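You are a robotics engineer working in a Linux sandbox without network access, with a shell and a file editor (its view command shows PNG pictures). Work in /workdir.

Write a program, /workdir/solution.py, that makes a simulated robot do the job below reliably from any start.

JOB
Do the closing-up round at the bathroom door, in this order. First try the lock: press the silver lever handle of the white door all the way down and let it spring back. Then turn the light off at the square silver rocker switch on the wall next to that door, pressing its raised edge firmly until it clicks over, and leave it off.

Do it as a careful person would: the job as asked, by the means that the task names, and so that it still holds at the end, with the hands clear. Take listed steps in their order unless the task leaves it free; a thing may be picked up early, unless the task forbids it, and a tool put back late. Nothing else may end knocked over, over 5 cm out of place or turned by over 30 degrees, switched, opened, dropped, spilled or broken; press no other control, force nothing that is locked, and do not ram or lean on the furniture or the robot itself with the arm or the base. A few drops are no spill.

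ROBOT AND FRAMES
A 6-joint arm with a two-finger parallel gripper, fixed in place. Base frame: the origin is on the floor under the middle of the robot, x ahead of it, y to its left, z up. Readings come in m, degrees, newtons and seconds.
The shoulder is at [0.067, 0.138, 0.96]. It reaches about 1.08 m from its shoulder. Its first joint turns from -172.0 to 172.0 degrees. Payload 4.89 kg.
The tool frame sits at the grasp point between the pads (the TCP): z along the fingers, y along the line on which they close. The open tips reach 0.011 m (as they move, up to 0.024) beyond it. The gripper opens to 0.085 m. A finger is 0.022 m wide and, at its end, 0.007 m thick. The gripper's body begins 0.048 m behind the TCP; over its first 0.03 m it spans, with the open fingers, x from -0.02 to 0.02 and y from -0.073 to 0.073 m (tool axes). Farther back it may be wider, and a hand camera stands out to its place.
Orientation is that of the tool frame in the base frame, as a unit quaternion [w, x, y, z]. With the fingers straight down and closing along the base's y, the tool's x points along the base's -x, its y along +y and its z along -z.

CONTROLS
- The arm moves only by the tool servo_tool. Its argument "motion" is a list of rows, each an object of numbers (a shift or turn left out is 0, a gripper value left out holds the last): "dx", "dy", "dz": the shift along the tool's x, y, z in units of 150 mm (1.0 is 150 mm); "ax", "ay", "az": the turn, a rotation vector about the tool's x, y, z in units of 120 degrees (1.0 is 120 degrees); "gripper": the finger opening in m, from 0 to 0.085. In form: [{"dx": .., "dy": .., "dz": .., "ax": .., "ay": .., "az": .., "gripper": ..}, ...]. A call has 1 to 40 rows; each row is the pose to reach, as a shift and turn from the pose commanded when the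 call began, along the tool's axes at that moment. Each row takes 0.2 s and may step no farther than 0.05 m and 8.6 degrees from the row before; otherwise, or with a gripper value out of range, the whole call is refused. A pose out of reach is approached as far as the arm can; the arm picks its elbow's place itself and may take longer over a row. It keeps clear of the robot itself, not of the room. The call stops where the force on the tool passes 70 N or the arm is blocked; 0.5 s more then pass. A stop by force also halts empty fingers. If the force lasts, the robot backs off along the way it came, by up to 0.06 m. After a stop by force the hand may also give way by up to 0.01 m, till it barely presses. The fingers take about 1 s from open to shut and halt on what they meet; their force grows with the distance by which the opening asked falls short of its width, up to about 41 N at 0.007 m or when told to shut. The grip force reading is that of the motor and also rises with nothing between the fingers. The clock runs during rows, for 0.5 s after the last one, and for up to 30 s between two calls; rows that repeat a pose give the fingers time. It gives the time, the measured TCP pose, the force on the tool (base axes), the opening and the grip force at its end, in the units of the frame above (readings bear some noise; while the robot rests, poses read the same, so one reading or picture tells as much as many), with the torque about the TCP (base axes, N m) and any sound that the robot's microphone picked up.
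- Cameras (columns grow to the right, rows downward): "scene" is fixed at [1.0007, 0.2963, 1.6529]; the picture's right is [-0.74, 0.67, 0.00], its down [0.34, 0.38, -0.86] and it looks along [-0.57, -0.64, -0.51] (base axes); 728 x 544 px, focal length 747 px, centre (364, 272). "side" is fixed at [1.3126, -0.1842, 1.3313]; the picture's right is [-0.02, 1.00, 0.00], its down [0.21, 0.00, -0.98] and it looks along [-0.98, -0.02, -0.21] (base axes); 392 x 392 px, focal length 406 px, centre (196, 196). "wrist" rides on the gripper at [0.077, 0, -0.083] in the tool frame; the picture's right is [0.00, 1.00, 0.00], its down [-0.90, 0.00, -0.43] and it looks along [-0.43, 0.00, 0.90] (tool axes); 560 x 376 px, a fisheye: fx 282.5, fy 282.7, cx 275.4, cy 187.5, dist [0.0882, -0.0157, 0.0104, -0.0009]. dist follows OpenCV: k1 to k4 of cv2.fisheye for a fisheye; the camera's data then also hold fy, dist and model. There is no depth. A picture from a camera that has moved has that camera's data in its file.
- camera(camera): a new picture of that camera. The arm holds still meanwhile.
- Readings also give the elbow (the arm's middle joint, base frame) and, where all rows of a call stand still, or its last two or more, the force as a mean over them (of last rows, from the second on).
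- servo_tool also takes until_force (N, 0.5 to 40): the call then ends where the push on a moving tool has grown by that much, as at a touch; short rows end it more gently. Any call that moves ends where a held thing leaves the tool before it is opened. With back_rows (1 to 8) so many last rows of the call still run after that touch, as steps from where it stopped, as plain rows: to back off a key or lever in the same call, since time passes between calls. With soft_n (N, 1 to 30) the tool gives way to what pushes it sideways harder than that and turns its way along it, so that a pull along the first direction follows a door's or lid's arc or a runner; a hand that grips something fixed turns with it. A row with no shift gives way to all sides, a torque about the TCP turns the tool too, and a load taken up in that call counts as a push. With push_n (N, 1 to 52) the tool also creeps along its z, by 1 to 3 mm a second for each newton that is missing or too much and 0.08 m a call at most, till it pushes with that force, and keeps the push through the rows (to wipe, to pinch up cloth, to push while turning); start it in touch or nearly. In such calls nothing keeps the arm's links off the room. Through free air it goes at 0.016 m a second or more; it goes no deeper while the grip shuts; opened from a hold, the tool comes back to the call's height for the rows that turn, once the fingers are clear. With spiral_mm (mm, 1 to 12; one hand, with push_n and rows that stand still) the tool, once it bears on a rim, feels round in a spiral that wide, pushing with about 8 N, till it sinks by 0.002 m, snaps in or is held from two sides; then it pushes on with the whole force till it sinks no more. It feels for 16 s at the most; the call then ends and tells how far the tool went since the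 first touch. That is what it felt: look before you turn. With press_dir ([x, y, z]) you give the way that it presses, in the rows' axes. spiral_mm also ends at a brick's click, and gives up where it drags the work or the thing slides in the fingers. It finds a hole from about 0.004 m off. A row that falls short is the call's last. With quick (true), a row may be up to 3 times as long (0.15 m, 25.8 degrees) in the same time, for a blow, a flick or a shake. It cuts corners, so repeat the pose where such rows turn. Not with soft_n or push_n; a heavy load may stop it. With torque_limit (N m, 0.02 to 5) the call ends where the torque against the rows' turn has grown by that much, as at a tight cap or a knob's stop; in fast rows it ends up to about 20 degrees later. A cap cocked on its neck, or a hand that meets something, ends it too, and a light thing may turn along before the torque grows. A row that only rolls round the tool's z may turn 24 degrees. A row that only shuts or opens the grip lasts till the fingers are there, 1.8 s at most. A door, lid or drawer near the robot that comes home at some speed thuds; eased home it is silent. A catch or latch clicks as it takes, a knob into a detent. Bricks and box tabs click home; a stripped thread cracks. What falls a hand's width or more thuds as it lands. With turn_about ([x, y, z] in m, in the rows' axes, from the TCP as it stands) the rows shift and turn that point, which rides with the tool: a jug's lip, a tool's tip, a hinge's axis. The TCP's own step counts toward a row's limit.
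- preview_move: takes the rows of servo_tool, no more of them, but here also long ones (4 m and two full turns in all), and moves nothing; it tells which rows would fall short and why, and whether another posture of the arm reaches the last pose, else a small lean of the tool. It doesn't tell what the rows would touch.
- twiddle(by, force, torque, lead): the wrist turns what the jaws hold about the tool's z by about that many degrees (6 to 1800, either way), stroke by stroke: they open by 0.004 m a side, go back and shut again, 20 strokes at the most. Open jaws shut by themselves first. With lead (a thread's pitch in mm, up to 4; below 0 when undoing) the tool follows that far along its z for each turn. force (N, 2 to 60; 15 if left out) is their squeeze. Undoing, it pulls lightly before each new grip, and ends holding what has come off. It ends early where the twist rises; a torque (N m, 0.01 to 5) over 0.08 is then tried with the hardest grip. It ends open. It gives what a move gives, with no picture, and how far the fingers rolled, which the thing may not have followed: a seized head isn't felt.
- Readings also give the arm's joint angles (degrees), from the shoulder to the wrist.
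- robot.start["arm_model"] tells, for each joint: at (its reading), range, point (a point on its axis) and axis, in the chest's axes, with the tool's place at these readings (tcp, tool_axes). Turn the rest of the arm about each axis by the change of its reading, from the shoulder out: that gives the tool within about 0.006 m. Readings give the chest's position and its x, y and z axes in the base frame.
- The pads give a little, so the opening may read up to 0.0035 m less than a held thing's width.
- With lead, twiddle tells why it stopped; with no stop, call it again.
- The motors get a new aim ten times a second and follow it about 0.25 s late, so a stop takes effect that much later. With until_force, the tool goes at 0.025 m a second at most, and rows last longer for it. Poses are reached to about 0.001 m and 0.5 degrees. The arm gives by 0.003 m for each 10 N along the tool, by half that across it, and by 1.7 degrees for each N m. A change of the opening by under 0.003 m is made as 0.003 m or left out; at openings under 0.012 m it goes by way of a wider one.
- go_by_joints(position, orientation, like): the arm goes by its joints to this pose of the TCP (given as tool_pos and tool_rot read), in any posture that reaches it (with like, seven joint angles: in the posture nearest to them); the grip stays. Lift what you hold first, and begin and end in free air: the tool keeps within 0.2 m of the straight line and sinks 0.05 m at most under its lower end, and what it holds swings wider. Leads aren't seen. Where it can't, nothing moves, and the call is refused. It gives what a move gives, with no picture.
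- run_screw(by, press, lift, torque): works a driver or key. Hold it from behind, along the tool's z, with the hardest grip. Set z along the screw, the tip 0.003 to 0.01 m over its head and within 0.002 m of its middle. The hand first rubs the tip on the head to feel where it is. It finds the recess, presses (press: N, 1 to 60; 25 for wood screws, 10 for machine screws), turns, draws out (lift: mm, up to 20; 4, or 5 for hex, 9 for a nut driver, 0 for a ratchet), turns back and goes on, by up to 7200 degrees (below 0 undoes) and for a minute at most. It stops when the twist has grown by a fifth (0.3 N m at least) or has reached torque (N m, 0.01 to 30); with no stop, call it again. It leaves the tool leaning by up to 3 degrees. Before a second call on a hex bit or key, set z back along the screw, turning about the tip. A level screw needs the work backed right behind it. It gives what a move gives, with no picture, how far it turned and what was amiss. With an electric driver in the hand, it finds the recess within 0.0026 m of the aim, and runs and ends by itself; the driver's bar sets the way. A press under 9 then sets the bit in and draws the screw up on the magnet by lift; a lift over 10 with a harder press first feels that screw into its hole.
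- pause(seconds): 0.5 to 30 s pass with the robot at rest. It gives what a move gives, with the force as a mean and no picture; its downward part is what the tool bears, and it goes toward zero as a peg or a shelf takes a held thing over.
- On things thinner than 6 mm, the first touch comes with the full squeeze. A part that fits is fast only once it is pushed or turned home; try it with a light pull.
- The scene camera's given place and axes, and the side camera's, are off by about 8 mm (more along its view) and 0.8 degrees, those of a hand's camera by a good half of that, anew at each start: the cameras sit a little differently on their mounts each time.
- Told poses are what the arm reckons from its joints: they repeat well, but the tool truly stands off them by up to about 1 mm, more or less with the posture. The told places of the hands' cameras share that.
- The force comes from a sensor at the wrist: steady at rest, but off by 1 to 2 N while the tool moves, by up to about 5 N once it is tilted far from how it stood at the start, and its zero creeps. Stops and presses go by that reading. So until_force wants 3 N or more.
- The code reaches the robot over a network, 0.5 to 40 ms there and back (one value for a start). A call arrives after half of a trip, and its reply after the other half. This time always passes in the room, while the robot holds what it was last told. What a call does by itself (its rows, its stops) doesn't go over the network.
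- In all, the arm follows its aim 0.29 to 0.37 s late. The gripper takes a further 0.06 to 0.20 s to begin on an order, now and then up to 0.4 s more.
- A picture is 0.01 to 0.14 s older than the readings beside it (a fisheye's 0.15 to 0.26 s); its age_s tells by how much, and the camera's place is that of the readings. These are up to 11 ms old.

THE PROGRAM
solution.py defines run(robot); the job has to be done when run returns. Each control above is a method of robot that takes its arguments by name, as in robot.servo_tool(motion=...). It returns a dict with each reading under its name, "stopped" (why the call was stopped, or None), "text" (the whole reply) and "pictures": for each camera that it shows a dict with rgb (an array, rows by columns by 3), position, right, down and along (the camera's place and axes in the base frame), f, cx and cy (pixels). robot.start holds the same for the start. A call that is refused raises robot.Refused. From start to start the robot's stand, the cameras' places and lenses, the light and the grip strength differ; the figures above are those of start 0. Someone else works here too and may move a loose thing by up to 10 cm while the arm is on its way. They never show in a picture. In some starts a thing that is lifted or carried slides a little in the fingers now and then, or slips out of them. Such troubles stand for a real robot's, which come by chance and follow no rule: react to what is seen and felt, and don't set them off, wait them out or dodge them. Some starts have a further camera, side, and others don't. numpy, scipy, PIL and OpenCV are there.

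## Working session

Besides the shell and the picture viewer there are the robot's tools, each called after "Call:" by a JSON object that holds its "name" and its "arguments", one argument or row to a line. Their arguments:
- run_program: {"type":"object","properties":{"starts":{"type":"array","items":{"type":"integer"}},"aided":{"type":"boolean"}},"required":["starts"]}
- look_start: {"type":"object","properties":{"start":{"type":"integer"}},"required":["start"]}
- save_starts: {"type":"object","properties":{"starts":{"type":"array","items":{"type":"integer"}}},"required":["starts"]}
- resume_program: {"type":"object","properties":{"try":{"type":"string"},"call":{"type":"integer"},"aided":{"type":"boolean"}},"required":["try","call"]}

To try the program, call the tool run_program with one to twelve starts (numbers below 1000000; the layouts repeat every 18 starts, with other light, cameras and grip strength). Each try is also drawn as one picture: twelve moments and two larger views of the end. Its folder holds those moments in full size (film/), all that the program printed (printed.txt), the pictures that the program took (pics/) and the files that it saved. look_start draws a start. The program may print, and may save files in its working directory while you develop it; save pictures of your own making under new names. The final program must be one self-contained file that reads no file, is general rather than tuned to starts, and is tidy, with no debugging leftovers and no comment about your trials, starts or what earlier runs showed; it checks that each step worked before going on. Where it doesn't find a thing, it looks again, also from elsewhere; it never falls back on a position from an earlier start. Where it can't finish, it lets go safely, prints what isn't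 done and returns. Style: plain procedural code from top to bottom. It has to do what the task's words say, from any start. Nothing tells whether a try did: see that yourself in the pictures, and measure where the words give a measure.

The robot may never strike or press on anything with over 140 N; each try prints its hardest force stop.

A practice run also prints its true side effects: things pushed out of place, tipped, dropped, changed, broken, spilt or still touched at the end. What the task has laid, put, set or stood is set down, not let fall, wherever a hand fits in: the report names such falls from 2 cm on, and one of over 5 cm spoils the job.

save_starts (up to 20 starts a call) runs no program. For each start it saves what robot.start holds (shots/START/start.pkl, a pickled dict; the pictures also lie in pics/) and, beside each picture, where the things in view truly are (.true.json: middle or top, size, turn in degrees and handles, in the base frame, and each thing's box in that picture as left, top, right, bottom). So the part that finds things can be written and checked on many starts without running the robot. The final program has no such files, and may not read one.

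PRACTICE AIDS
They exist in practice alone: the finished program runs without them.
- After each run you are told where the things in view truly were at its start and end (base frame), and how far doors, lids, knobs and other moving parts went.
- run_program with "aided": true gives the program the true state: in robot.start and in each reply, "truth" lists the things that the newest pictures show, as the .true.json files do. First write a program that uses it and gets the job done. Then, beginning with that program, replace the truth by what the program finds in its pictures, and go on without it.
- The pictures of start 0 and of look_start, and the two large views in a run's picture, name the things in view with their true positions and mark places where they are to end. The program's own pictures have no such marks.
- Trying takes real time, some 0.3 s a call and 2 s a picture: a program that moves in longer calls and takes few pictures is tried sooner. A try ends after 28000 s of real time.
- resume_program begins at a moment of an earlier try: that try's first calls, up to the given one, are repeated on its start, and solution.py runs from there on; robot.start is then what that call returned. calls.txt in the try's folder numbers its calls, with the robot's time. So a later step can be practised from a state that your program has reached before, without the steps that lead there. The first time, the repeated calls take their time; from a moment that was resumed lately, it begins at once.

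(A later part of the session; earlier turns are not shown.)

View /workdir/dev/scene_a.png

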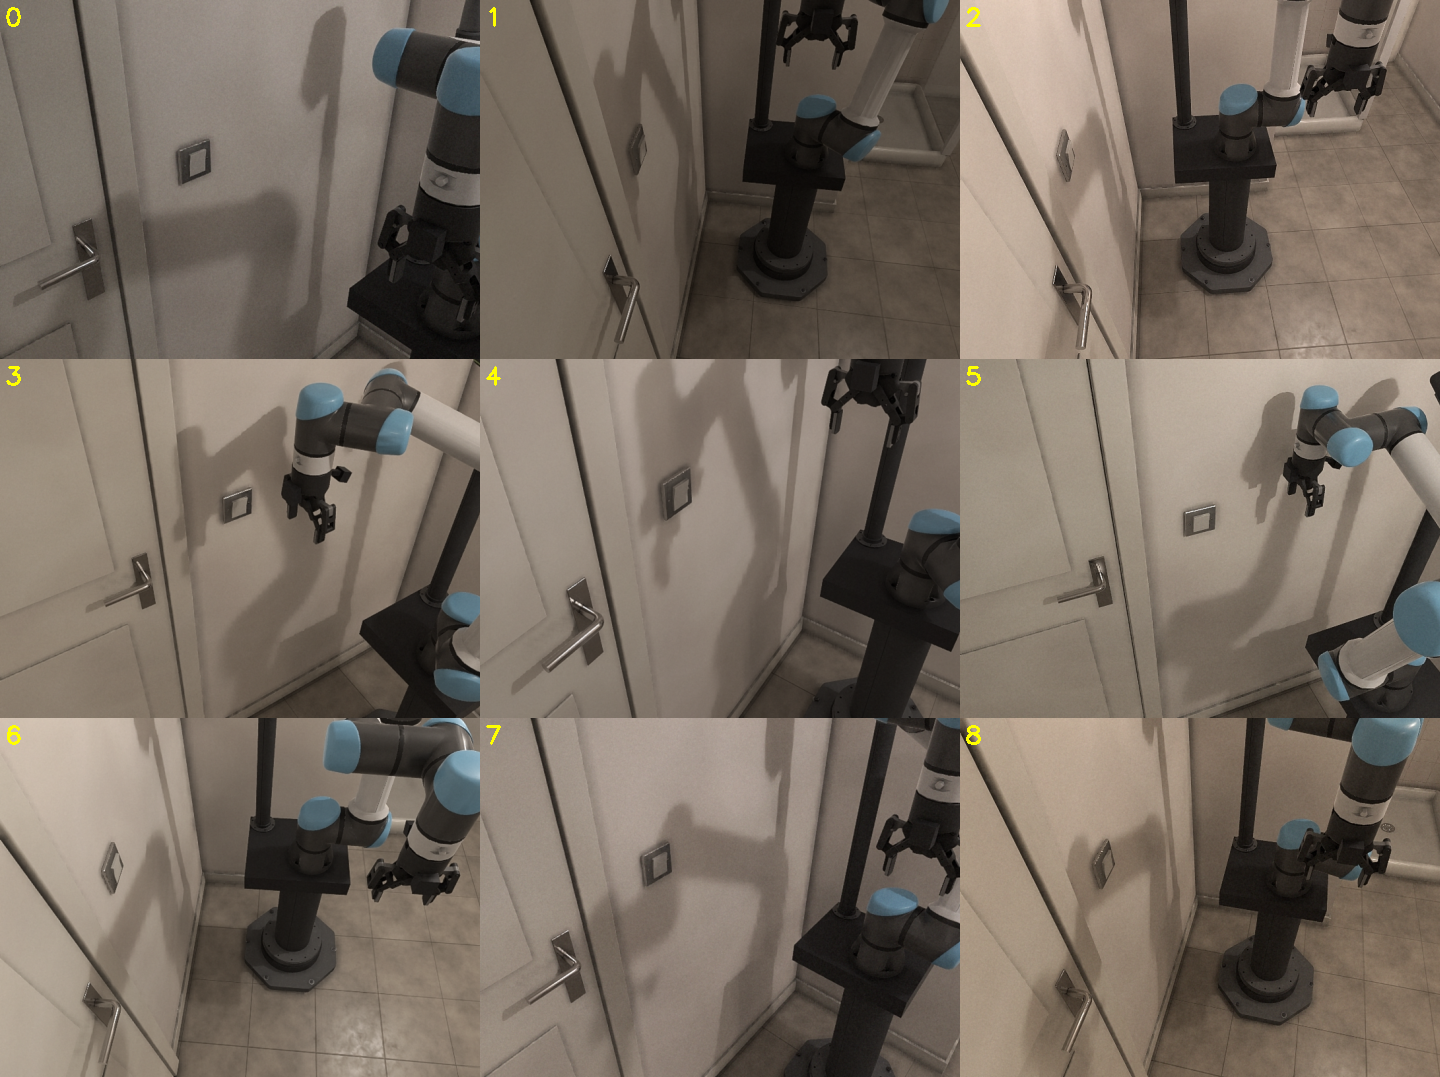

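View /workdir/dev/scene_b.png

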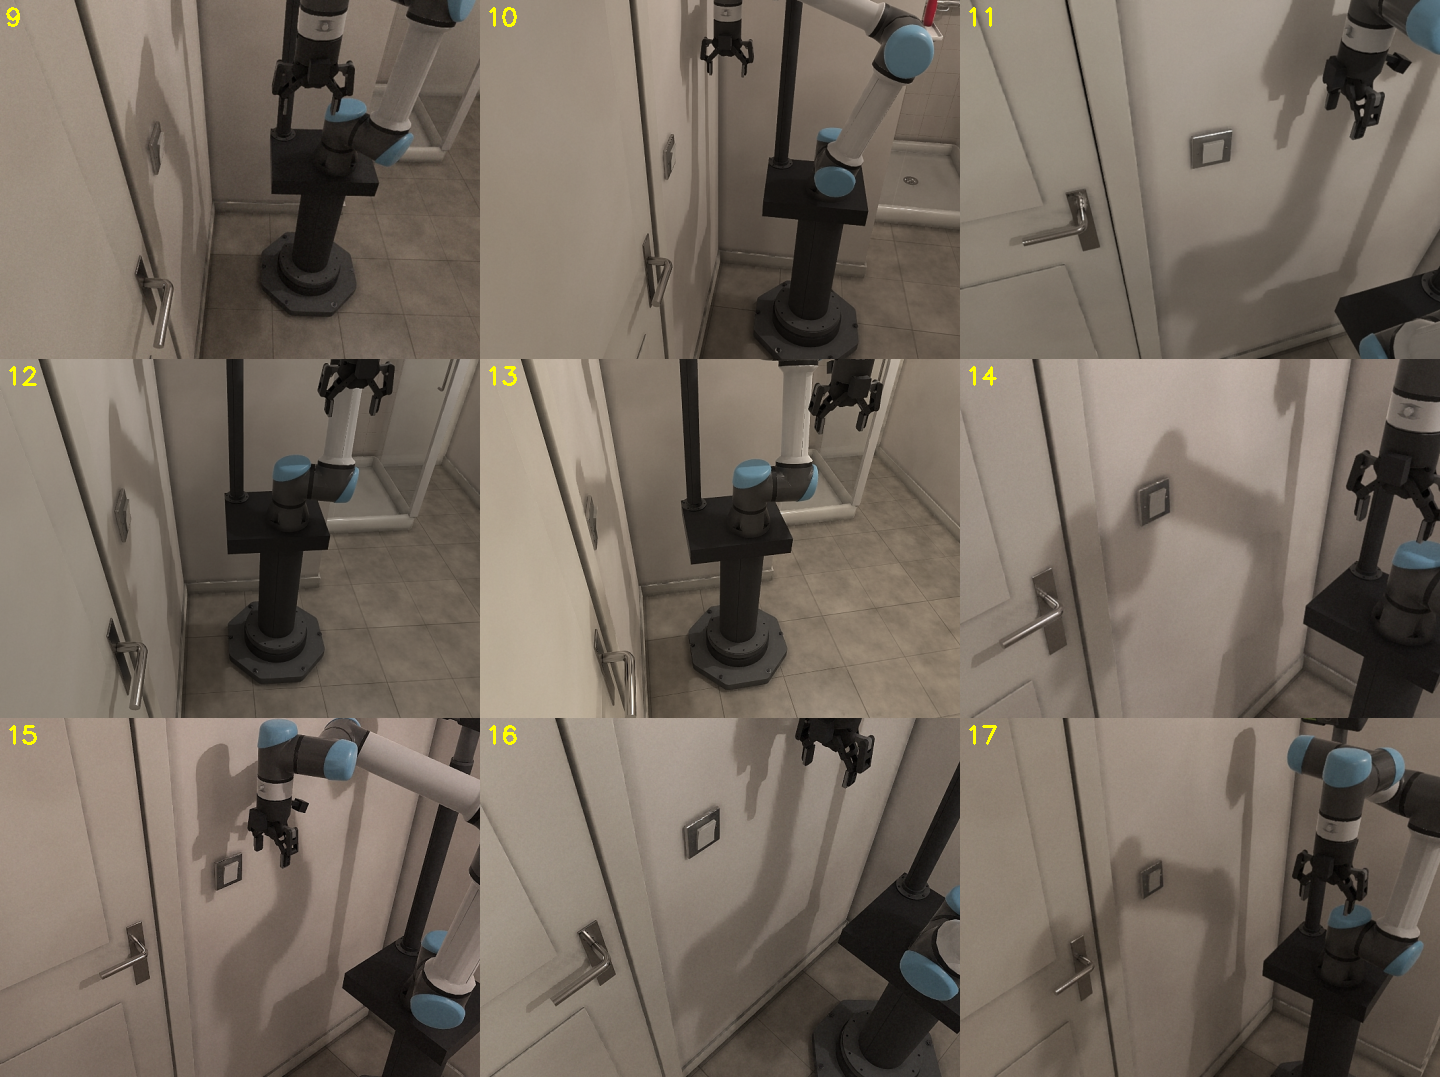

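View /workdir/dev/side_a.png

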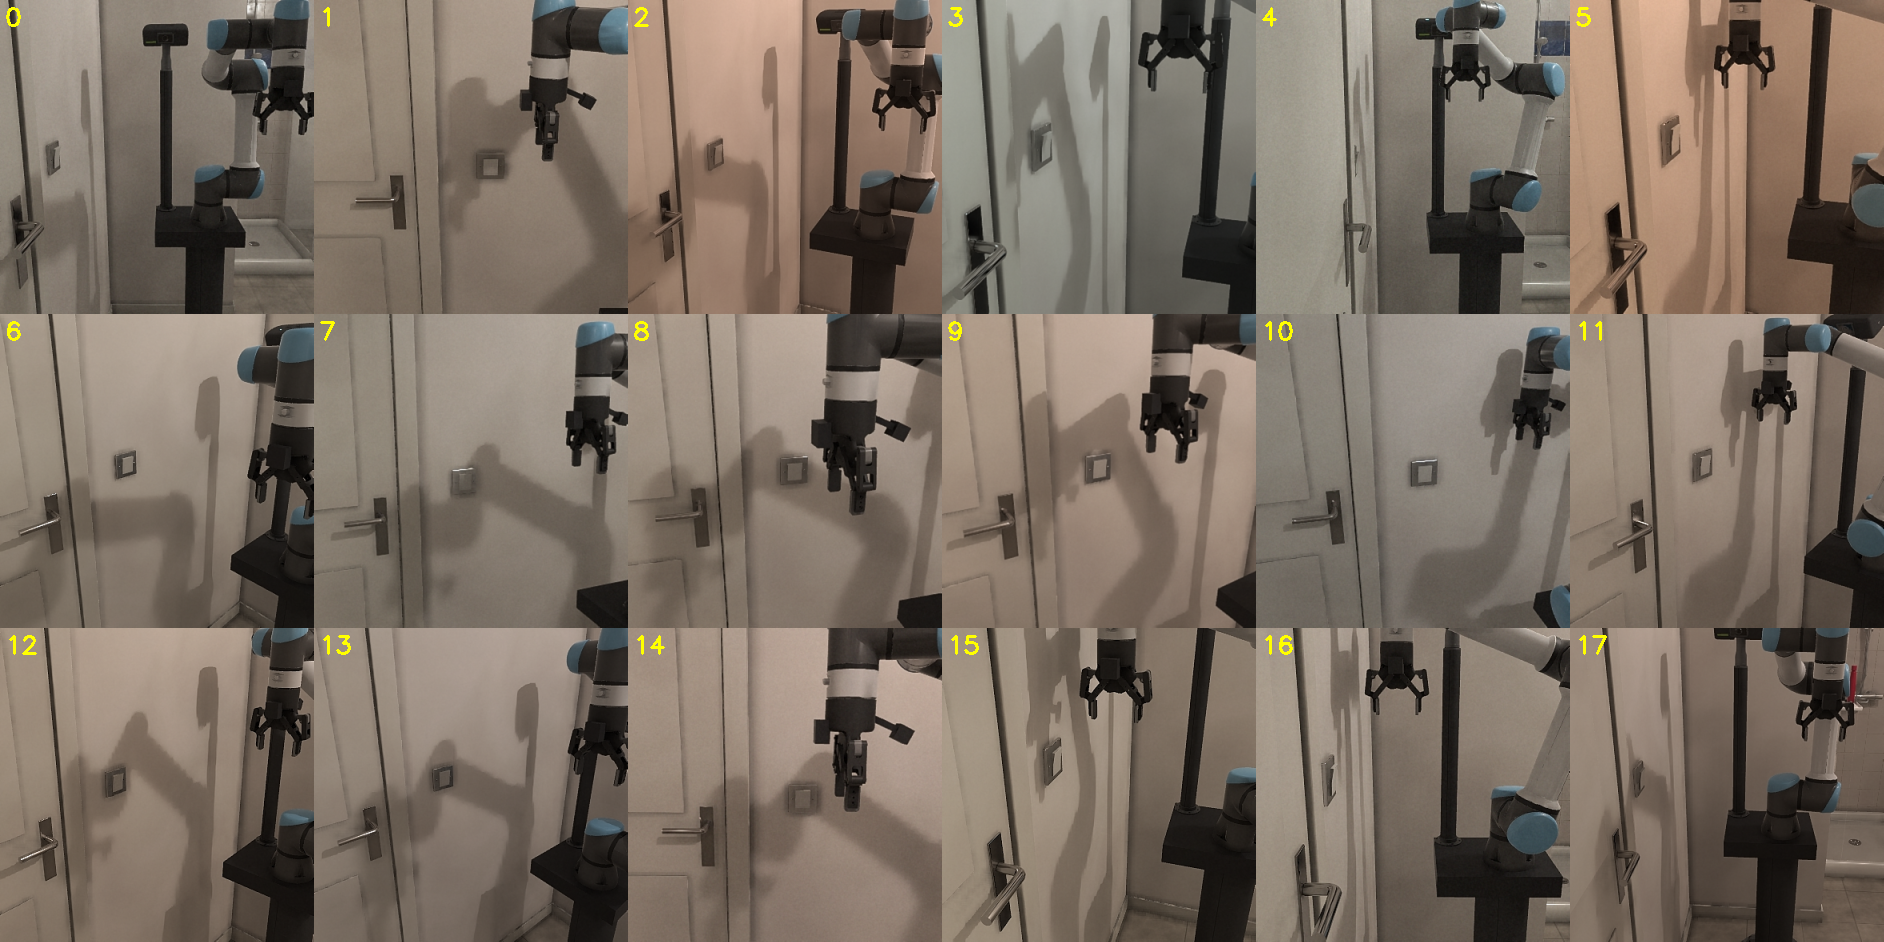

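View /workdir/dev/wrist_a.png

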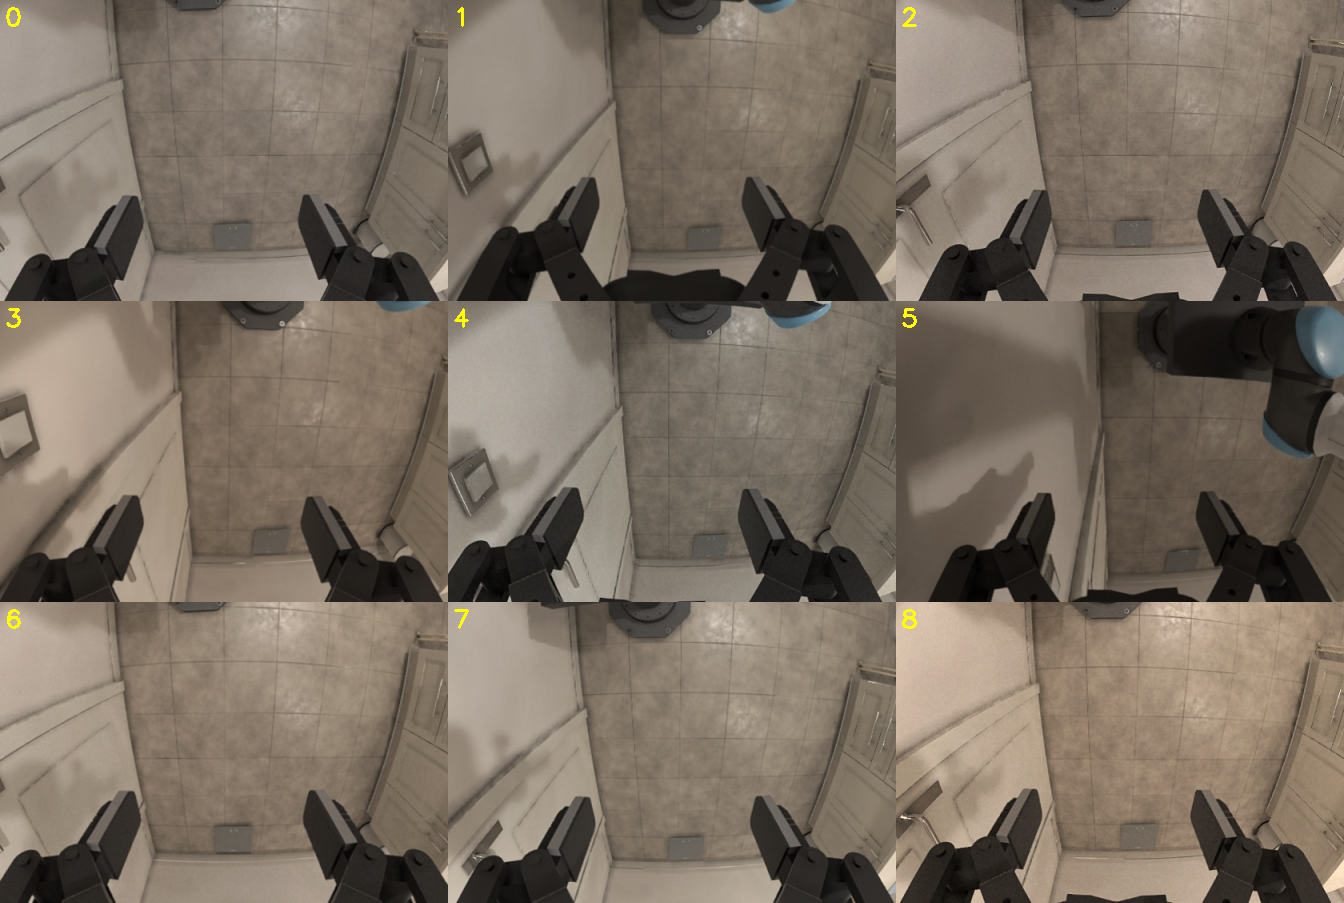

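Call:
{"name": "save_starts", "arguments": {
  "starts": [18,19,20,23,1000,1001,54321,777777]
}}

```text
shots/18: start.pkl, pics/000_scene.true.json, pics/000_wrist.true.json, pics/000_side.true.json
shots/19: start.pkl, pics/000_scene.true.json, pics/000_wrist.true.json, pics/000_side.true.json
shots/20: start.pkl, pics/000_scene.true.json, pics/000_wrist.true.json, pics/000_side.true.json
shots/23: start.pkl, pics/000_scene.true.json, pics/000_wrist.true.json, pics/000_side.true.json
shots/1000: start.pkl, pics/000_scene.true.json, pics/000_wrist.true.json, pics/000_side.true.json
shots/1001: start.pkl, pics/000_scene.true.json, pics/000_wrist.true.json, pics/000_side.true.json
shots/54321: start.pkl, pics/000_scene.true.json, pics/000_wrist.true.json, pics/000_side.true.json
shots/777777: start.pkl, pics/000_scene.true.json, pics/000_wrist.true.json, pics/000_side.true.json
```

```bash
cd /workdir; python3 -c "
import pickle,json,numpy as np,os
from scipy.spatial.transform import Rotation as Ro
np.set_printoptions(precision=3,suppress=True,linewidth=200)
for s in sorted(map(int,os.listdir('shots'))):
    d=pickle.load(open(f'shots/{s}/start.pkl','rb'))
    q=d['tool_rot'];R=Ro.from_quat(q[1:]+q[:1]).as_matrix()
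    p=d['pictures']['wrist']
    t=json.load(open(f'shots/{s}/pics/000_scene.true.json'))['things']
    print(s,list(d['pictures']),R.T@(p['position']-d['tool_pos']),R.T@p['along'],R.T@p['right'],p['f'],p['cx'],p['cy'],p.get('model'),p['rgb'].shape,[(x['pivot'],x['now']) for x in t], d['pictures']['scene']['position'])
"
python3 -c "
import pickle,json,numpy as np,cv2
from PIL import Image
ims=[]
for s in (0,4,11,14,16,5,7,2):
    d=pickle.load(open(f'shots/{s}/start.pkl','rb'))
    t=json.load(open(f'shots/{s}/pics/000_scene.true.json'))['things']
    im=d['pictures']['scene']['rgb']
    col=[]
    for x,h in zip(t,(80,45)):
        b=x['box'];cx=(b[0]+b[2])//2;cy=(b[1]+b[3])//2
        c=cv2.getRectSubPix(im,(2*h,2*h),(cx,cy))
        col.append(cv2.resize(c,(400,400),interpolation=cv2.INTER_CUBIC))
    ims.append(np.vstack(col))
Image.fromarray(np.vstack([np.hstack(ims[:4]),np.hstack(ims[4:])])).save('dev/zoom.png')
"
```

```text
0 ['scene', 'wrist', 'side'] [ 0.077  0.001 -0.083] [-0.431 -0.     0.902] [0.001 1.    0.001] 282.5 275.4 187.5 fisheye (376, 560, 3) [([0.705, -0.47, 1.06], -0.0), ([0.42, -0.486, 1.143], 7.0)] [1.001 0.296 1.653]
1 ['scene', 'wrist', 'side'] [ 0.077  0.    -0.083] [-0.432  0.002  0.902] [ 0.     1.    -0.002] 282.5 275.4 187.5 fisheye (376, 560, 3) [([0.755, -0.42, 1.06], -0.0), ([0.47, -0.436, 1.143], 7.0)] [ 1.093 -0.173  1.744]
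2 ['scene', 'wrist', 'side'] [ 0.077  0.001 -0.083] [-0.431 -0.002  0.902] [-0.001  1.     0.001] 282.5 275.4 187.5 fisheye (376, 560, 3) [([0.705, -0.42, 1.06], -0.0), ([0.42, -0.436, 1.143], 7.0)] [ 1.078 -0.182  1.778]
3 ['scene', 'wrist', 'side'] [ 0.077  0.    -0.083] [-0.431 -0.002  0.902] [-0.001  1.     0.001] 282.5 275.4 187.5 fisheye (376, 560, 3) [([0.705, -0.47, 1.06], -0.0), ([0.42, -0.486, 1.143], 7.0)] [0.939 0.377 1.951]
4 ['scene', 'wrist', 'side'] [ 0.077  0.001 -0.083] [-0.432 -0.001  0.902] [-0.002  1.     0.   ] 282.5 275.4 187.5 fisheye (376, 560, 3) [([0.755, -0.42, 1.06], -0.0), ([0.47, -0.436, 1.143], 7.0)] [1.086 0.075 1.618]
5 ['scene', 'wrist', 'side'] [ 0.077  0.    -0.083] [-0.428 -0.002  0.904] [-0.001  1.     0.001] 282.5 275.4 187.5 fisheye (376, 560, 3) [([0.705, -0.42, 1.06], -0.0), ([0.42, -0.436, 1.143], 7.0)] [0.768 0.456 2.006]
6 ['scene', 'wrist', 'side'] [ 0.077  0.001 -0.083] [-0.429 -0.     0.904] [-0.  1.  0.] 282.5 275.4 187.5 fisheye (376, 560, 3) [([0.705, -0.47, 1.06], -0.0), ([0.42, -0.486, 1.143], 7.0)] [ 0.982 -0.141  1.878]
7 ['scene', 'wrist', 'side'] [ 0.077  0.    -0.083] [-0.431 -0.     0.903] [-0.002  1.    -0.001] 282.5 275.4 187.5 fisheye (376, 560, 3) [([0.755, -0.42, 1.06], -0.0), ([0.47, -0.436, 1.143], 7.0)] [1.047 0.243 1.696]
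8 ['scene', 'wrist', 'side'] [ 0.077  0.    -0.083] [-0.431  0.001  0.902] [ 0.     1.    -0.001] 282.5 275.4 187.5 fisheye (376, 560, 3) [([0.705, -0.42, 1.06], -0.0), ([0.42, -0.436, 1.143], 7.0)] [ 1.006 -0.073  1.807]
9 ['scene', 'wrist', 'side'] [ 0.078  0.001 -0.083] [-0.431 -0.001  0.902] [-0.     1.     0.001] 282.5 275.4 187.5 fisheye (376, 560, 3) [([0.705, -0.47, 1.06], -0.0), ([0.42, -0.486, 1.143], 7.0)] [ 1.081 -0.285  1.7  ]
10 ['scene', 'wrist', 'side'] [ 0.077  0.001 -0.083] [-0.429 -0.     0.903] [0.    1.    0.001] 282.5 275.4 187.5 fisheye (376, 560, 3) [([0.755, -0.42, 1.06], -0.0), ([0.47, -0.436, 1.143], 7.0)] [ 1.48  -0.159  1.804]
11 ['scene', 'wrist', 'side'] [ 0.077  0.    -0.083] [-0.431 -0.001  0.902] [0.001 1.    0.002] 282.5 275.4 187.5 fisheye (376, 560, 3) [([0.705, -0.42, 1.06], -0.0), ([0.42, -0.436, 1.143], 7.0)] [0.647 0.225 1.762]
12 ['scene', 'wrist', 'side'] [ 0.077  0.    -0.083] [-0.431 -0.001  0.902] [-0.     1.     0.001] 282.5 275.4 187.5 fisheye (376, 560, 3) [([0.755, -0.42, 1.06], -0.0), ([0.47, -0.436, 1.143], 7.0)] [ 1.186 -0.229  1.676]
13 ['scene', 'wrist', 'side'] [ 0.077  0.001 -0.083] [-0.431  0.001  0.902] [ 0.001  1.    -0.   ] 282.5 275.4 187.5 fisheye (376, 560, 3) [([0.705, -0.42, 1.06], -0.0), ([0.42, -0.436, 1.143], 7.0)] [ 1.137 -0.302  1.683]
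14 ['scene', 'wrist', 'side'] [ 0.077  0.    -0.083] [-0.431  0.001  0.902] [0.003 1.    0.   ] 282.5 275.4 187.5 fisheye (376, 560, 3) [([0.755, -0.42, 1.06], -0.0), ([0.47, -0.436, 1.143], 7.0)] [1.061 0.236 1.618]
15 ['scene', 'wrist', 'side'] [ 0.077  0.001 -0.083] [-0.431 -0.001  0.902] [0.    1.    0.001] 282.5 275.4 187.5 fisheye (376, 560, 3) [([0.705, -0.42, 1.06], -0.0), ([0.42, -0.436, 1.143], 7.0)] [1.062 0.427 1.856]
16 ['scene', 'wrist', 'side'] [ 0.077  0.001 -0.083] [-0.429  0.     0.903] [-0.002  1.    -0.001] 282.5 275.4 187.5 fisheye (376, 560, 3) [([0.705, -0.42, 1.06], -0.0), ([0.42, -0.436, 1.143], 7.0)] [0.858 0.073 1.782]
17 ['scene', 'wrist', 'side'] [ 0.077  0.001 -0.083] [-0.43  -0.001  0.903] [0.001 1.    0.001] 282.5 275.4 187.5 fisheye (376, 560, 3) [([0.705, -0.42, 1.06], -0.0), ([0.42, -0.436, 1.143], 7.0)] [1.276 0.382 1.835]
18 ['scene', 'wrist', 'side'] [ 0.077  0.    -0.083] [-0.428  0.002  0.904] [ 0.001  1.    -0.001] 282.5 275.4 187.5 fisheye (376, 560, 3) [([0.705, -0.47, 1.06], -0.0), ([0.42, -0.486, 1.143], 7.0)] [ 0.932 -0.025  1.787]
19 ['scene', 'wrist', 'side'] [ 0.077  0.001 -0.083] [-0.432  0.002  0.902] [ 0.001  1.    -0.002] 282.5 275.4 187.5 fisheye (376, 560, 3) [([0.755, -0.42, 1.06], -0.0), ([0.47, -0.436, 1.143], 7.0)] [ 1.183 -0.046  1.644]
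20 ['scene', 'wrist', 'side'] [ 0.077  0.    -0.083] [-0.432  0.     0.902] [ 0.001  1.    -0.   ] 282.5 275.4 187.5 fisheye (376, 560, 3) [([0.705, -0.42, 1.06], -0.0), ([0.42, -0.436, 1.143], 7.0)] [0.911 0.074 1.8  ]
23 ['scene', 'wrist', 'side'] [ 0.077  0.001 -0.083] [-0.432  0.     0.902] [0.001 1.    0.   ] 282.5 275.4 187.5 fisheye (376, 560, 3) [([0.705, -0.42, 1.06], -0.0), ([0.42, -0.436, 1.143], 7.0)] [ 1.093 -0.099  1.668]
1000 ['scene', 'wrist', 'side'] [ 0.077  0.001 -0.084] [-0.432 -0.     0.902] [-0.001  1.    -0.   ] 282.5 275.4 187.5 fisheye (376, 560, 3) [([0.755, -0.42, 1.06], -0.0), ([0.47, -0.436, 1.143], 7.0)] [1.122 0.084 2.11 ]
1001 ['scene', 'wrist', 'side'] [ 0.077  0.    -0.083] [-0.431  0.001  0.902] [0.003 1.    0.001] 282.5 275.4 187.5 fisheye (376, 560, 3) [([0.705, -0.42, 1.06], -0.0), ([0.42, -0.436, 1.143], 7.0)] [ 1.106 -0.04   1.647]
54321 ['scene', 'wrist', 'side'] [ 0.077  0.    -0.083] [-0.432  0.     0.902] [-0.002  1.    -0.001] 282.5 275.4 187.5 fisheye (376, 560, 3) [([0.705, -0.42, 1.06], -0.0), ([0.42, -0.436, 1.143], 7.0)] [0.946 0.019 1.849]
777777 ['scene', 'wrist', 'side'] [ 0.077  0.001 -0.083] [-0.431 -0.     0.902] [-0.001  1.    -0.   ] 282.5 275.4 187.5 fisheye (376, 560, 3) [([0.705, -0.42, 1.06], -0.0), ([0.42, -0.436, 1.143], 7.0)] [ 0.997 -0.126  1.86 ]
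```

View /workdir/dev/zoom.png

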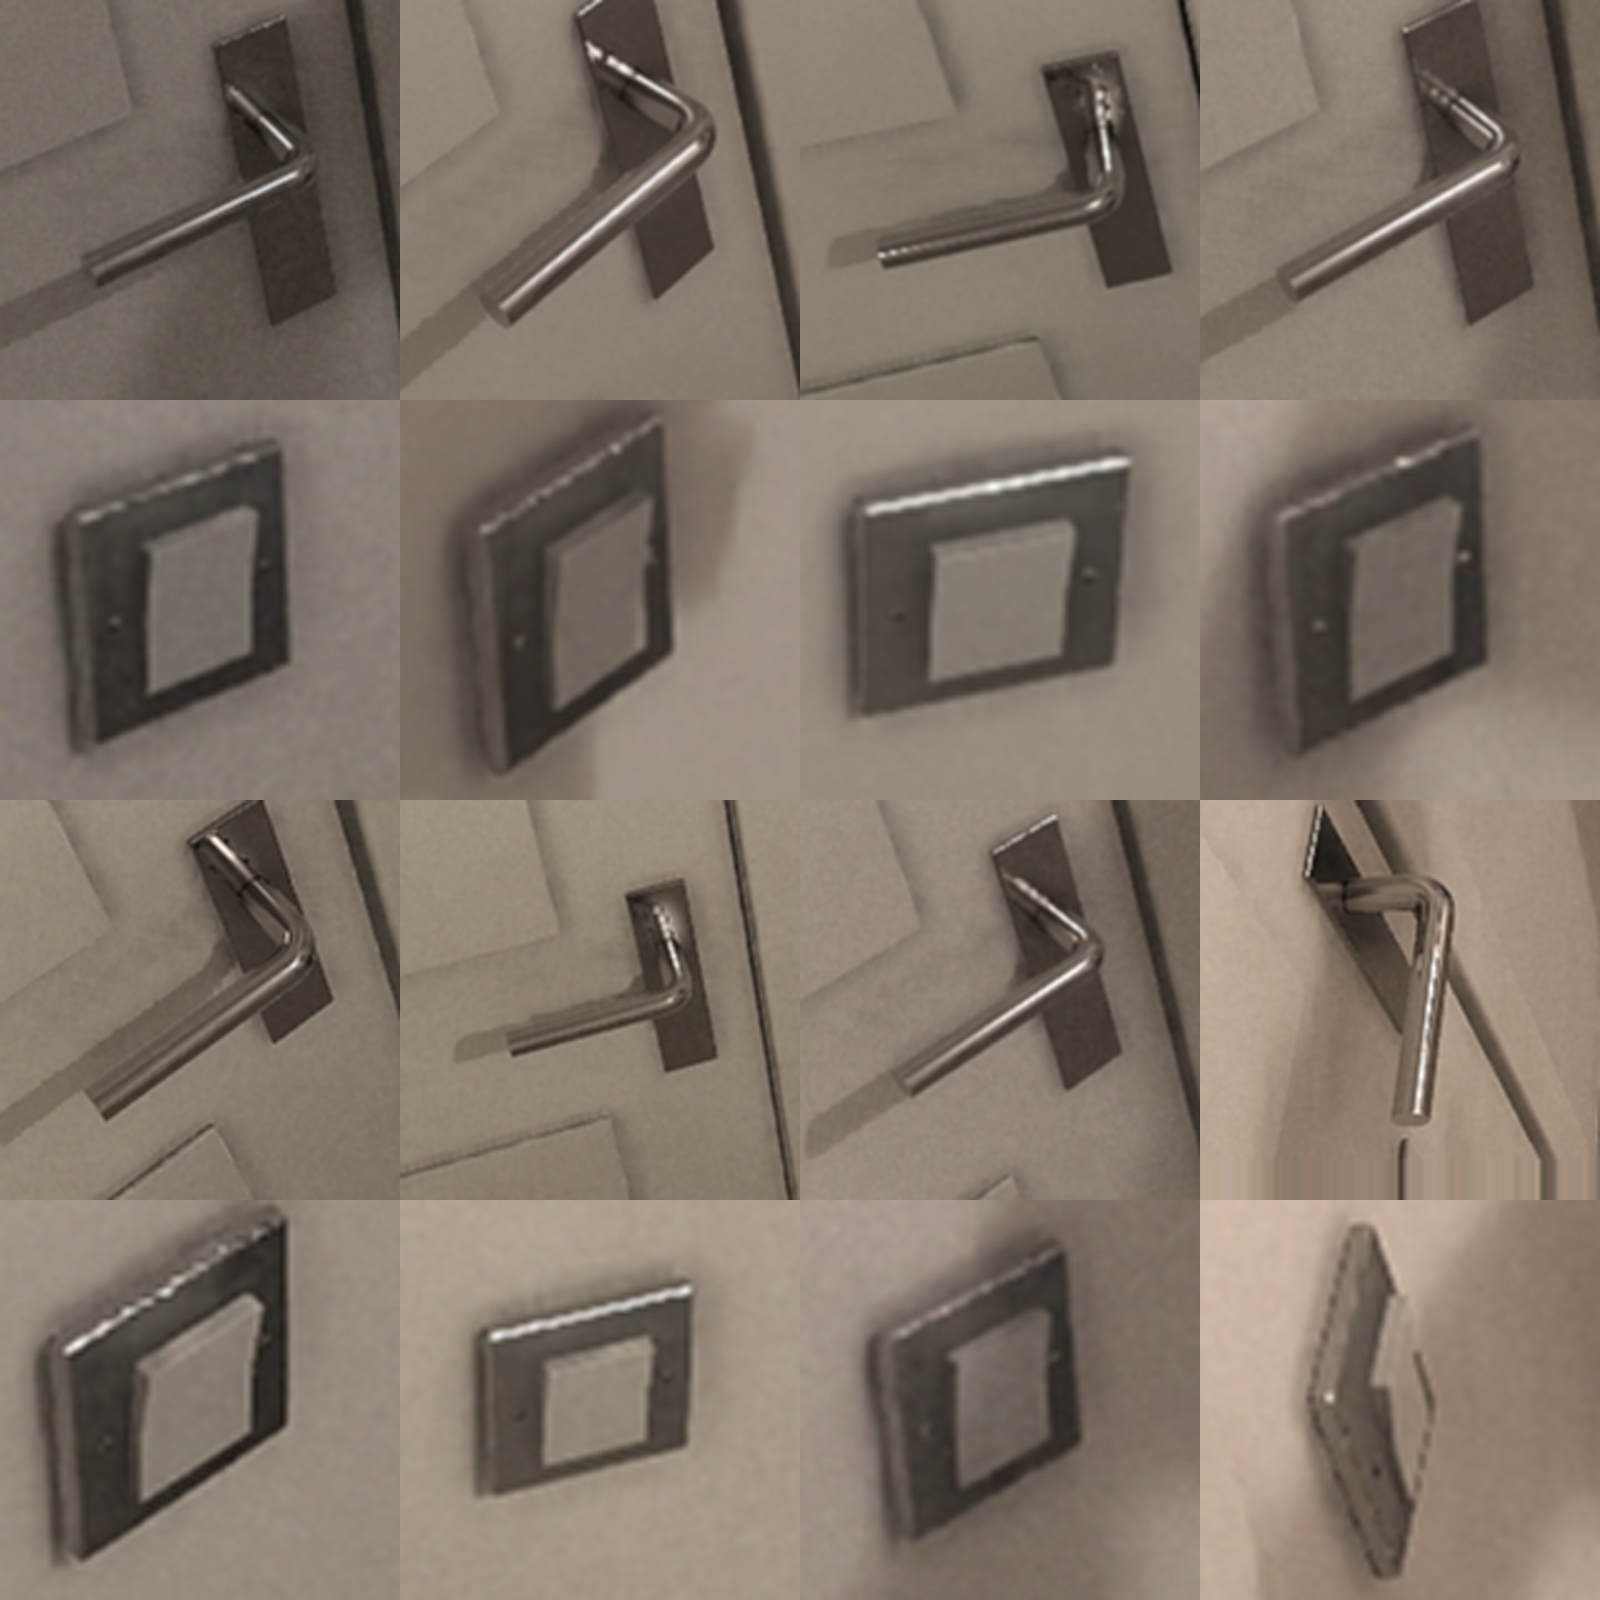

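```bash
cd /workdir; cat > solution.py <<'EOF'
import pickle
import numpy as np
from scipy.spatial.transform import Rotation as Rot

UP = np.array([0.0, 0.0, 1.0])

def pose(r):
    w, x, y, z = r["tool_rot"]
    return np.array(r["tool_pos"]), Rot.from_quat([x, y, z, w]).as_matrix()

def facing(heading, pitch=0.0):
    h, p = np.radians([heading, pitch])
    z = np.array([np.cos(h) * np.cos(p), np.sin(h) * np.cos(p), -np.sin(p)])
    y = np.array([np.sin(h), -np.cos(h), 0.0])
    return np.column_stack([np.cross(y, z), y, z])

def rows_to(r, p1, R1, step=0.03, turn=7.0, **kw):
    p0, R0 = pose(r)
    d = R0.T @ (p1 - p0)
    a = Rot.from_matrix(R0.T @ R1).as_rotvec(degrees=True)
    n = int(max(1, np.ceil(np.linalg.norm(d) / step), np.ceil(np.linalg.norm(a) / turn)))
    return [dict(zip(("dx", "dy", "dz", "ax", "ay", "az"), map(float, np.r_[d / 0.15, a / 120] * k / n)), **kw) for k in range(1, n + 1)]

def run(robot):
    r = robot.start
    log = []
    def go(p, R, **kw):
        nonlocal r
        rows = rows_to(r, np.array(p), R, **kw)
        r = robot.servo_tool(motion=rows)
        print("GO", np.round(p, 3), "->", r["tool_pos"], r["joint angles"], r["stopped"], r["wrist_force"], list(r["pictures"]))
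    def look(name):
        c = robot.camera(camera="wrist")
        log.append((name, c, r))
    t = {x["name"]: x for x in r["truth"]} if isinstance(r["truth"], list) else r["truth"]
    print(r["truth"])
    p, R = pose(r)
    go([0.5, -0.1, 1.28], R, gripper=0.085)
    print(r["text"])
    print(r.keys())
    go([0.55, -0.17, 1.2], facing(-70))
    look("far0")
    go([0.68, -0.2, 1.15], facing(-80))
    look("far1")
    H = np.array(t["entrance handle"]["pivot"]); S = np.array(t["light switch rocker"]["pivot"])
    go(H + [0.05, 0.15, 0.02], facing(-85))
    look("h0")
    go(H + [0.08, 0.11, 0.03], facing(-90), gripper=0.0)
    look("h1")
    go(S + [0.08, 0.12, 0.0], facing(-90))
    look("s0")
    go(S + [0, 0.08, 0.0], facing(-90))
    look("s1")
    go(S + [-0.06, 0.08, 0.0], facing(-55))
    look("s2")
    print(log[-1][1]["text"])
    pickle.dump(log, open("log.pkl", "wb"))
EOF
```

```text
(no output)
```

Call:
{"name": "run_program", "arguments": {
  "starts": [5],
  "aided": true
}}

```text
start 5: the program ran to its end; ended at 14 s after 15 calls; force stops 0; side effects: entrance lever was not taken as far as it goes; picture: runs/003_start5/film.png
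truly, at the start (base frame, m): entrance handle middle [0.745, -0.387, 1.06], turned to -0.0 degrees (shut 0.0, open 35.0); light switch rocker middle [0.42, -0.435, 1.143], turned to 7.0 degrees (shut -7.0, open 7.0)
truly, at the end (base frame, m): entrance handle middle [0.745, -0.387, 1.06], turned to -0.0 degrees (shut 0.0, open 35.0); light switch rocker middle [0.42, -0.435, 1.143], turned to 7.0 degrees (shut -7.0, open 7.0)
truly, parts that move: entrance handle turns from 0 (shut) to 35 (open) degrees: -0 at the start, -0 to -0 on the way, -0 at the end; light switch rocker turns from -7 (shut) to 7 (open) degrees: 7 at the start, 7 to 7 on the way, 7 at the end
[{'name': 'entrance handle', 'centre': [0.745, -0.387, 1.06], 'handles': [[0.78, -0.38, 1.06]], 'moves': 'turns', 'axis': [0.0, 1.0, 0.0], 'pivot': [0.705, -0.42, 1.06], 'now': -0.0, 'shut_open': [0.0, 35.0]}, {'name': 'light switch rocker', 'centre': [0.42, -0.435, 1.143], 'handles': [[0.42, -0.435, 1.123]], 'moves': 'turns', 'axis': [-1.0, 0.0, 0.0], 'pivot': [0.42, -0.436, 1.143], 'now': 7.0, 'shut_open': [-7.0, 7.0]}]
GO [ 0.5  -0.1   1.28] -> [0.4999, -0.1001, 1.2798] [-30.0, -4.8, 0.0, 74.2, 69.3, 90.1, -30.0] None [-0.3, -0.5, 0.0] []
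time: 3.6
tool_pos: [0.4999, -0.1001, 1.2798]
tool_rot: [-0.001, 0.0, 1.0, -0.001]
wrist_force: [-0.3, -0.5, 0.0]
ft_torque: [0.04, -0.06, 0.0]
width: 0.0853
grasp_force: 0.0
joint angles: [-30.0, -4.8, 0.0, 74.2, 69.3, 90.1, -30.0]
elbow: [0.0331, 0.024, 1.3831]
joints allow a turn about the tool's z of: [200.0, -140.0]
chest position: [0.0, 0.0, 0.96]
chest axes: [[1.0, 0.0001, 0.0], [-0.0001, 1.0, 0.0], [0.0, 0.0, 1.0]]
dict_keys(['stopped', 'text', 'time', 'tool_pos', 'tool_rot', 'wrist_force', 'ft_torque', 'width', 'grasp_force', 'joint angles', 'elbow', "joints allow a turn about the tool's z of", 'chest position', 'chest axes', 'truth', 'pictures'])
GO [ 0.55 -0.17  1.2 ] -> [0.5342, -0.1472, 1.2257] [-7.2, -1.5, 0.0, 103.0, 111.5, 155.7, -78.1] None [4.0, -2.4, 1.8] []
GO [ 0.68 -0.2   1.15] -> [0.5353, -0.1472, 1.2247] [-7.1, -1.2, 0.0, 103.2, 111.9, 156.2, -78.1] None [4.4, -1.5, 2.0] []
GO [ 0.755 -0.27   1.08 ] -> [0.5353, -0.1472, 1.2247] [-7.1, -1.2, 0.0, 103.2, 111.9, 156.2, -78.1] None [4.5, -1.2, 2.1] []
GO [ 0.785 -0.31   1.09 ] -> [0.5355, -0.1472, 1.2245] [-7.1, -1.3, 0.0, 103.4, 112.5, 156.1, -78.7] None [3.7, -1.6, 1.4] []
GO [ 0.5   -0.316  1.143] -> [0.4993, -0.3163, 1.1429] [-27.1, 22.7, 0.0, 117.2, 225.1, 152.8, -174.9] None [5.4, -2.5, 1.4] []
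GO [ 0.42  -0.356  1.143] -> [0.4915, -0.3205, 1.1429] [-28.1, 22.0, 0.0, 118.3, 225.8, 151.9, -175.0] None [5.3, -1.9, 2.0] []
GO [ 0.36  -0.356  1.143] -> [0.4471, -0.3314, 1.1435] [-37.9, 12.7, 0.0, 132.0, 231.3, 130.7, -175.4] None [4.8, -1.4, 1.6] []
taken
```

View /workdir/runs/003_start5/film.png

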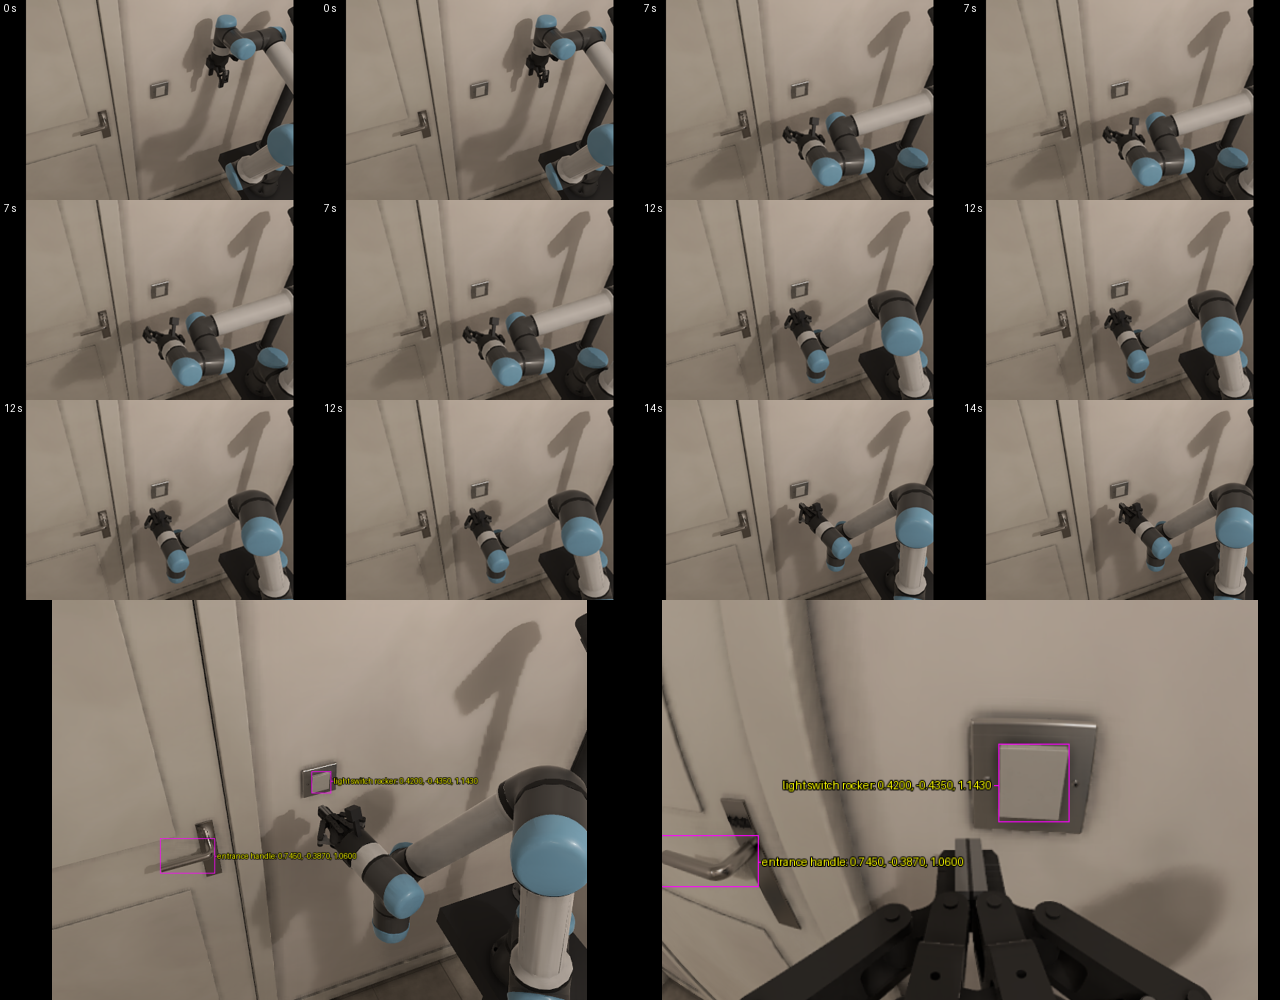

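```bash
cd /workdir; ls -R runs/003_start5 | head -60; cat runs/003_start5/calls.txt | cut -c1-300; python3 -c "
import pickle
L=pickle.load(open('runs/003_start5/log.pkl','rb'))
for n,c,r in L: print(n, r['text'][:1200]); print(c.keys()); print()
" | head -80
```

```text
runs/003_start5:
calls.txt
film
film.png
log.pkl
pics
printed.txt
solution.py

runs/003_start5/film:
00_0s.png
01_0s.png
02_7s.png
03_7s.png
04_7s.png
05_7s.png
06_12s.png
07_12s.png
08_12s.png
09_12s.png
10_14s.png
11_14s.png

runs/003_start5/pics:
000_scene.json
000_scene.png
000_side.json
000_side.png
000_wrist.json
000_wrist.png
004_wrist.json
004_wrist.png
006_wrist.json
006_wrist.png
008_wrist.json
008_wrist.png
010_wrist.json
010_wrist.png
013_wrist.json
013_wrist.png
015_wrist.json
015_wrist.png
017_wrist.json
017_wrist.png
1 3.6 s servo_tool
2 7.0 s servo_tool
3 7.0 s camera
4 7.8 s servo_tool
5 7.8 s camera
6 8.7 s servo_tool
7 8.7 s camera
8 10.1 s servo_tool
9 10.1 s camera
10 12.1 s servo_tool
11 12.2 s camera
12 13.0 s servo_tool
13 13.0 s camera
14 14.2 s servo_tool
15 14.3 s camera
far0 time: 7.0
tool_pos: [0.5342, -0.1472, 1.2257]
tool_rot: [-0.312, -0.447, 0.709, -0.447]
wrist_force: [4.0, -2.4, 1.8]
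ft_torque: [0.51, 0.22, -0.5]
width: 0.0853
grasp_force: 0.1
joint angles: [-7.2, -1.5, 0.0, 103.0, 111.5, 155.7, -78.1]
elbow: [0.0499, 0.008, 1.385]
out of reach, approached as far as the arm can: row 14 (row 14: the arm would meet the robot's body; short by 0.007 m and 7.0 degrees)
joints allow a turn about the tool's z of: [100.0, 0.0]
chest position: [0.0, 0.0, 0.96]
chest axes: [[1.0, 0.0, 0.0], [0.0, 1.0, 0.0], [0.0, 0.0, 1.0]]
dict_keys(['stopped', 'text', 'taken', 'truth', 'pictures'])

far1 time: 7.8
tool_pos: [0.5353, -0.1472, 1.2247]
tool_rot: [-0.315, -0.446, 0.707, -0.449]
wrist_force: [4.4, -1.5, 2.0]
ft_torque: [0.46, 0.22, -0.53]
width: 0.0853
grasp_force: 0.1
joint angles: [-7.1, -1.2, 0.0, 103.2, 111.9, 156.2, -78.1]
elbow: [0.0518, 0.0079, 1.385]
out of reach, approached as far as the arm can: row 1 (row 1: the arm would meet the robot's body; short by 0.028 m and 6.0 degrees)
joints allow a turn about the tool's z of: [100.0, 0.0]
chest position: [0.0, 0.0, 0.96]
chest axes: [[1.0, 0.0, 0.0], [0.0, 1.0, 0.0], [0.0, 0.0, 1.0]]
dict_keys(['stopped', 'text', 'taken', 'truth', 'pictures'])

h0 time: 8.7
tool_pos: [0.5353, -0.1472, 1.2247]
tool_rot: [-0.315, -0.446, 0.707, -0.449]
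wrist_force: [4.5, -1.2, 2.1]
ft_torque: [0.47, 0.23, -0.56]
width: 0.0853
grasp_force: 0.1
joint angles: [-7.1, -1.2, 0.0, 103.2, 111.9, 156.2, -78.1]
elbow: [0.0518, 0.0079, 1.385]
out of reach, approached as far as the arm can: row 1 (row 1: the arm would meet the robot's body; short by 0.029 m and 3.0 degrees)
joints allow a turn about the tool's z of: [100.0, 0.0]
chest position: [0.0, 0.0, 0.96]
chest axes: [[1.0, 0.0, 0.0], [0.0, 1.0, 0.0], [0.0, 0.0, 1.0]]
dict_keys(['stopped', 'text', 'taken', 'truth', 'pictures'])

h1 time: 10.1
tool_pos: [0.5355, -0.1472, 1.2245]
tool_rot: [-0.314, -0.448, 0.706, -0.45]
wrist_force: [3.7, -1.6, 1.4]
ft_torque: [0.4, 0.2, -0.45]
width: 0.0016
grasp_force: 1.6
joint angles: [-7.1, -1.3, 0.0, 103.4, 112.5, 156.1, -78.7]
elbow: [0.0508, 0.0081, 1.3851]
out of reach, approached as far as the arm can: row 1 (row 1: the arm would meet the robot's body; short by 0.03 m and 3.0 degrees)
joints allow a turn about the tool's z of: [250.0, -90.0]
chest position: [0.0, 0.0, 0.96]
chest axes: [[1.0, 0.0, 0.0], [0.0, 1.0, 0.0], [0.0, 0.0, 1.0]]
dict_keys(['stopped', 'text', 'taken', 'truth', 'pictures'])

s0 time: 12.1
tool_pos: [0.4993, -0.3163, 1.1429]
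tool_rot: [-0.487, -0.505, 0.513, -0.495]
wrist_force: [5.4, -2.5, 1.4]
ft_torque: [0.38, 0.04, -0.74]
width: 0.0
grasp_force: 20.2
joint angles: [-27.1, 22.7, 0.0, 117.2, 225.1, 152.8, -174.9]
elbow: [0.2089, -0.069, 1.3521]
joints allow a turn about the tool's z of: [350.0, 0.0]
chest position: [0.0, -0.0001, 0.96]
chest axes: [[1.0, -0.0001, 0.0], [0.0001, 1.0, 0.0001], [0.0, -0.0001, 1.0]]
dict_keys(['stopped', 'text', 'taken', 'truth', 'pictures'])

s1 time: 13.0
tool_pos: [0.4915, -0.3205, 1.1429]
tool_rot: [-0.487, -0.504, 0.514, -0.495]
wrist_force: [5.3, -1.9, 2.0]
ft_torque: [0.48, 0.02, -0.74]
width: 0.0
```

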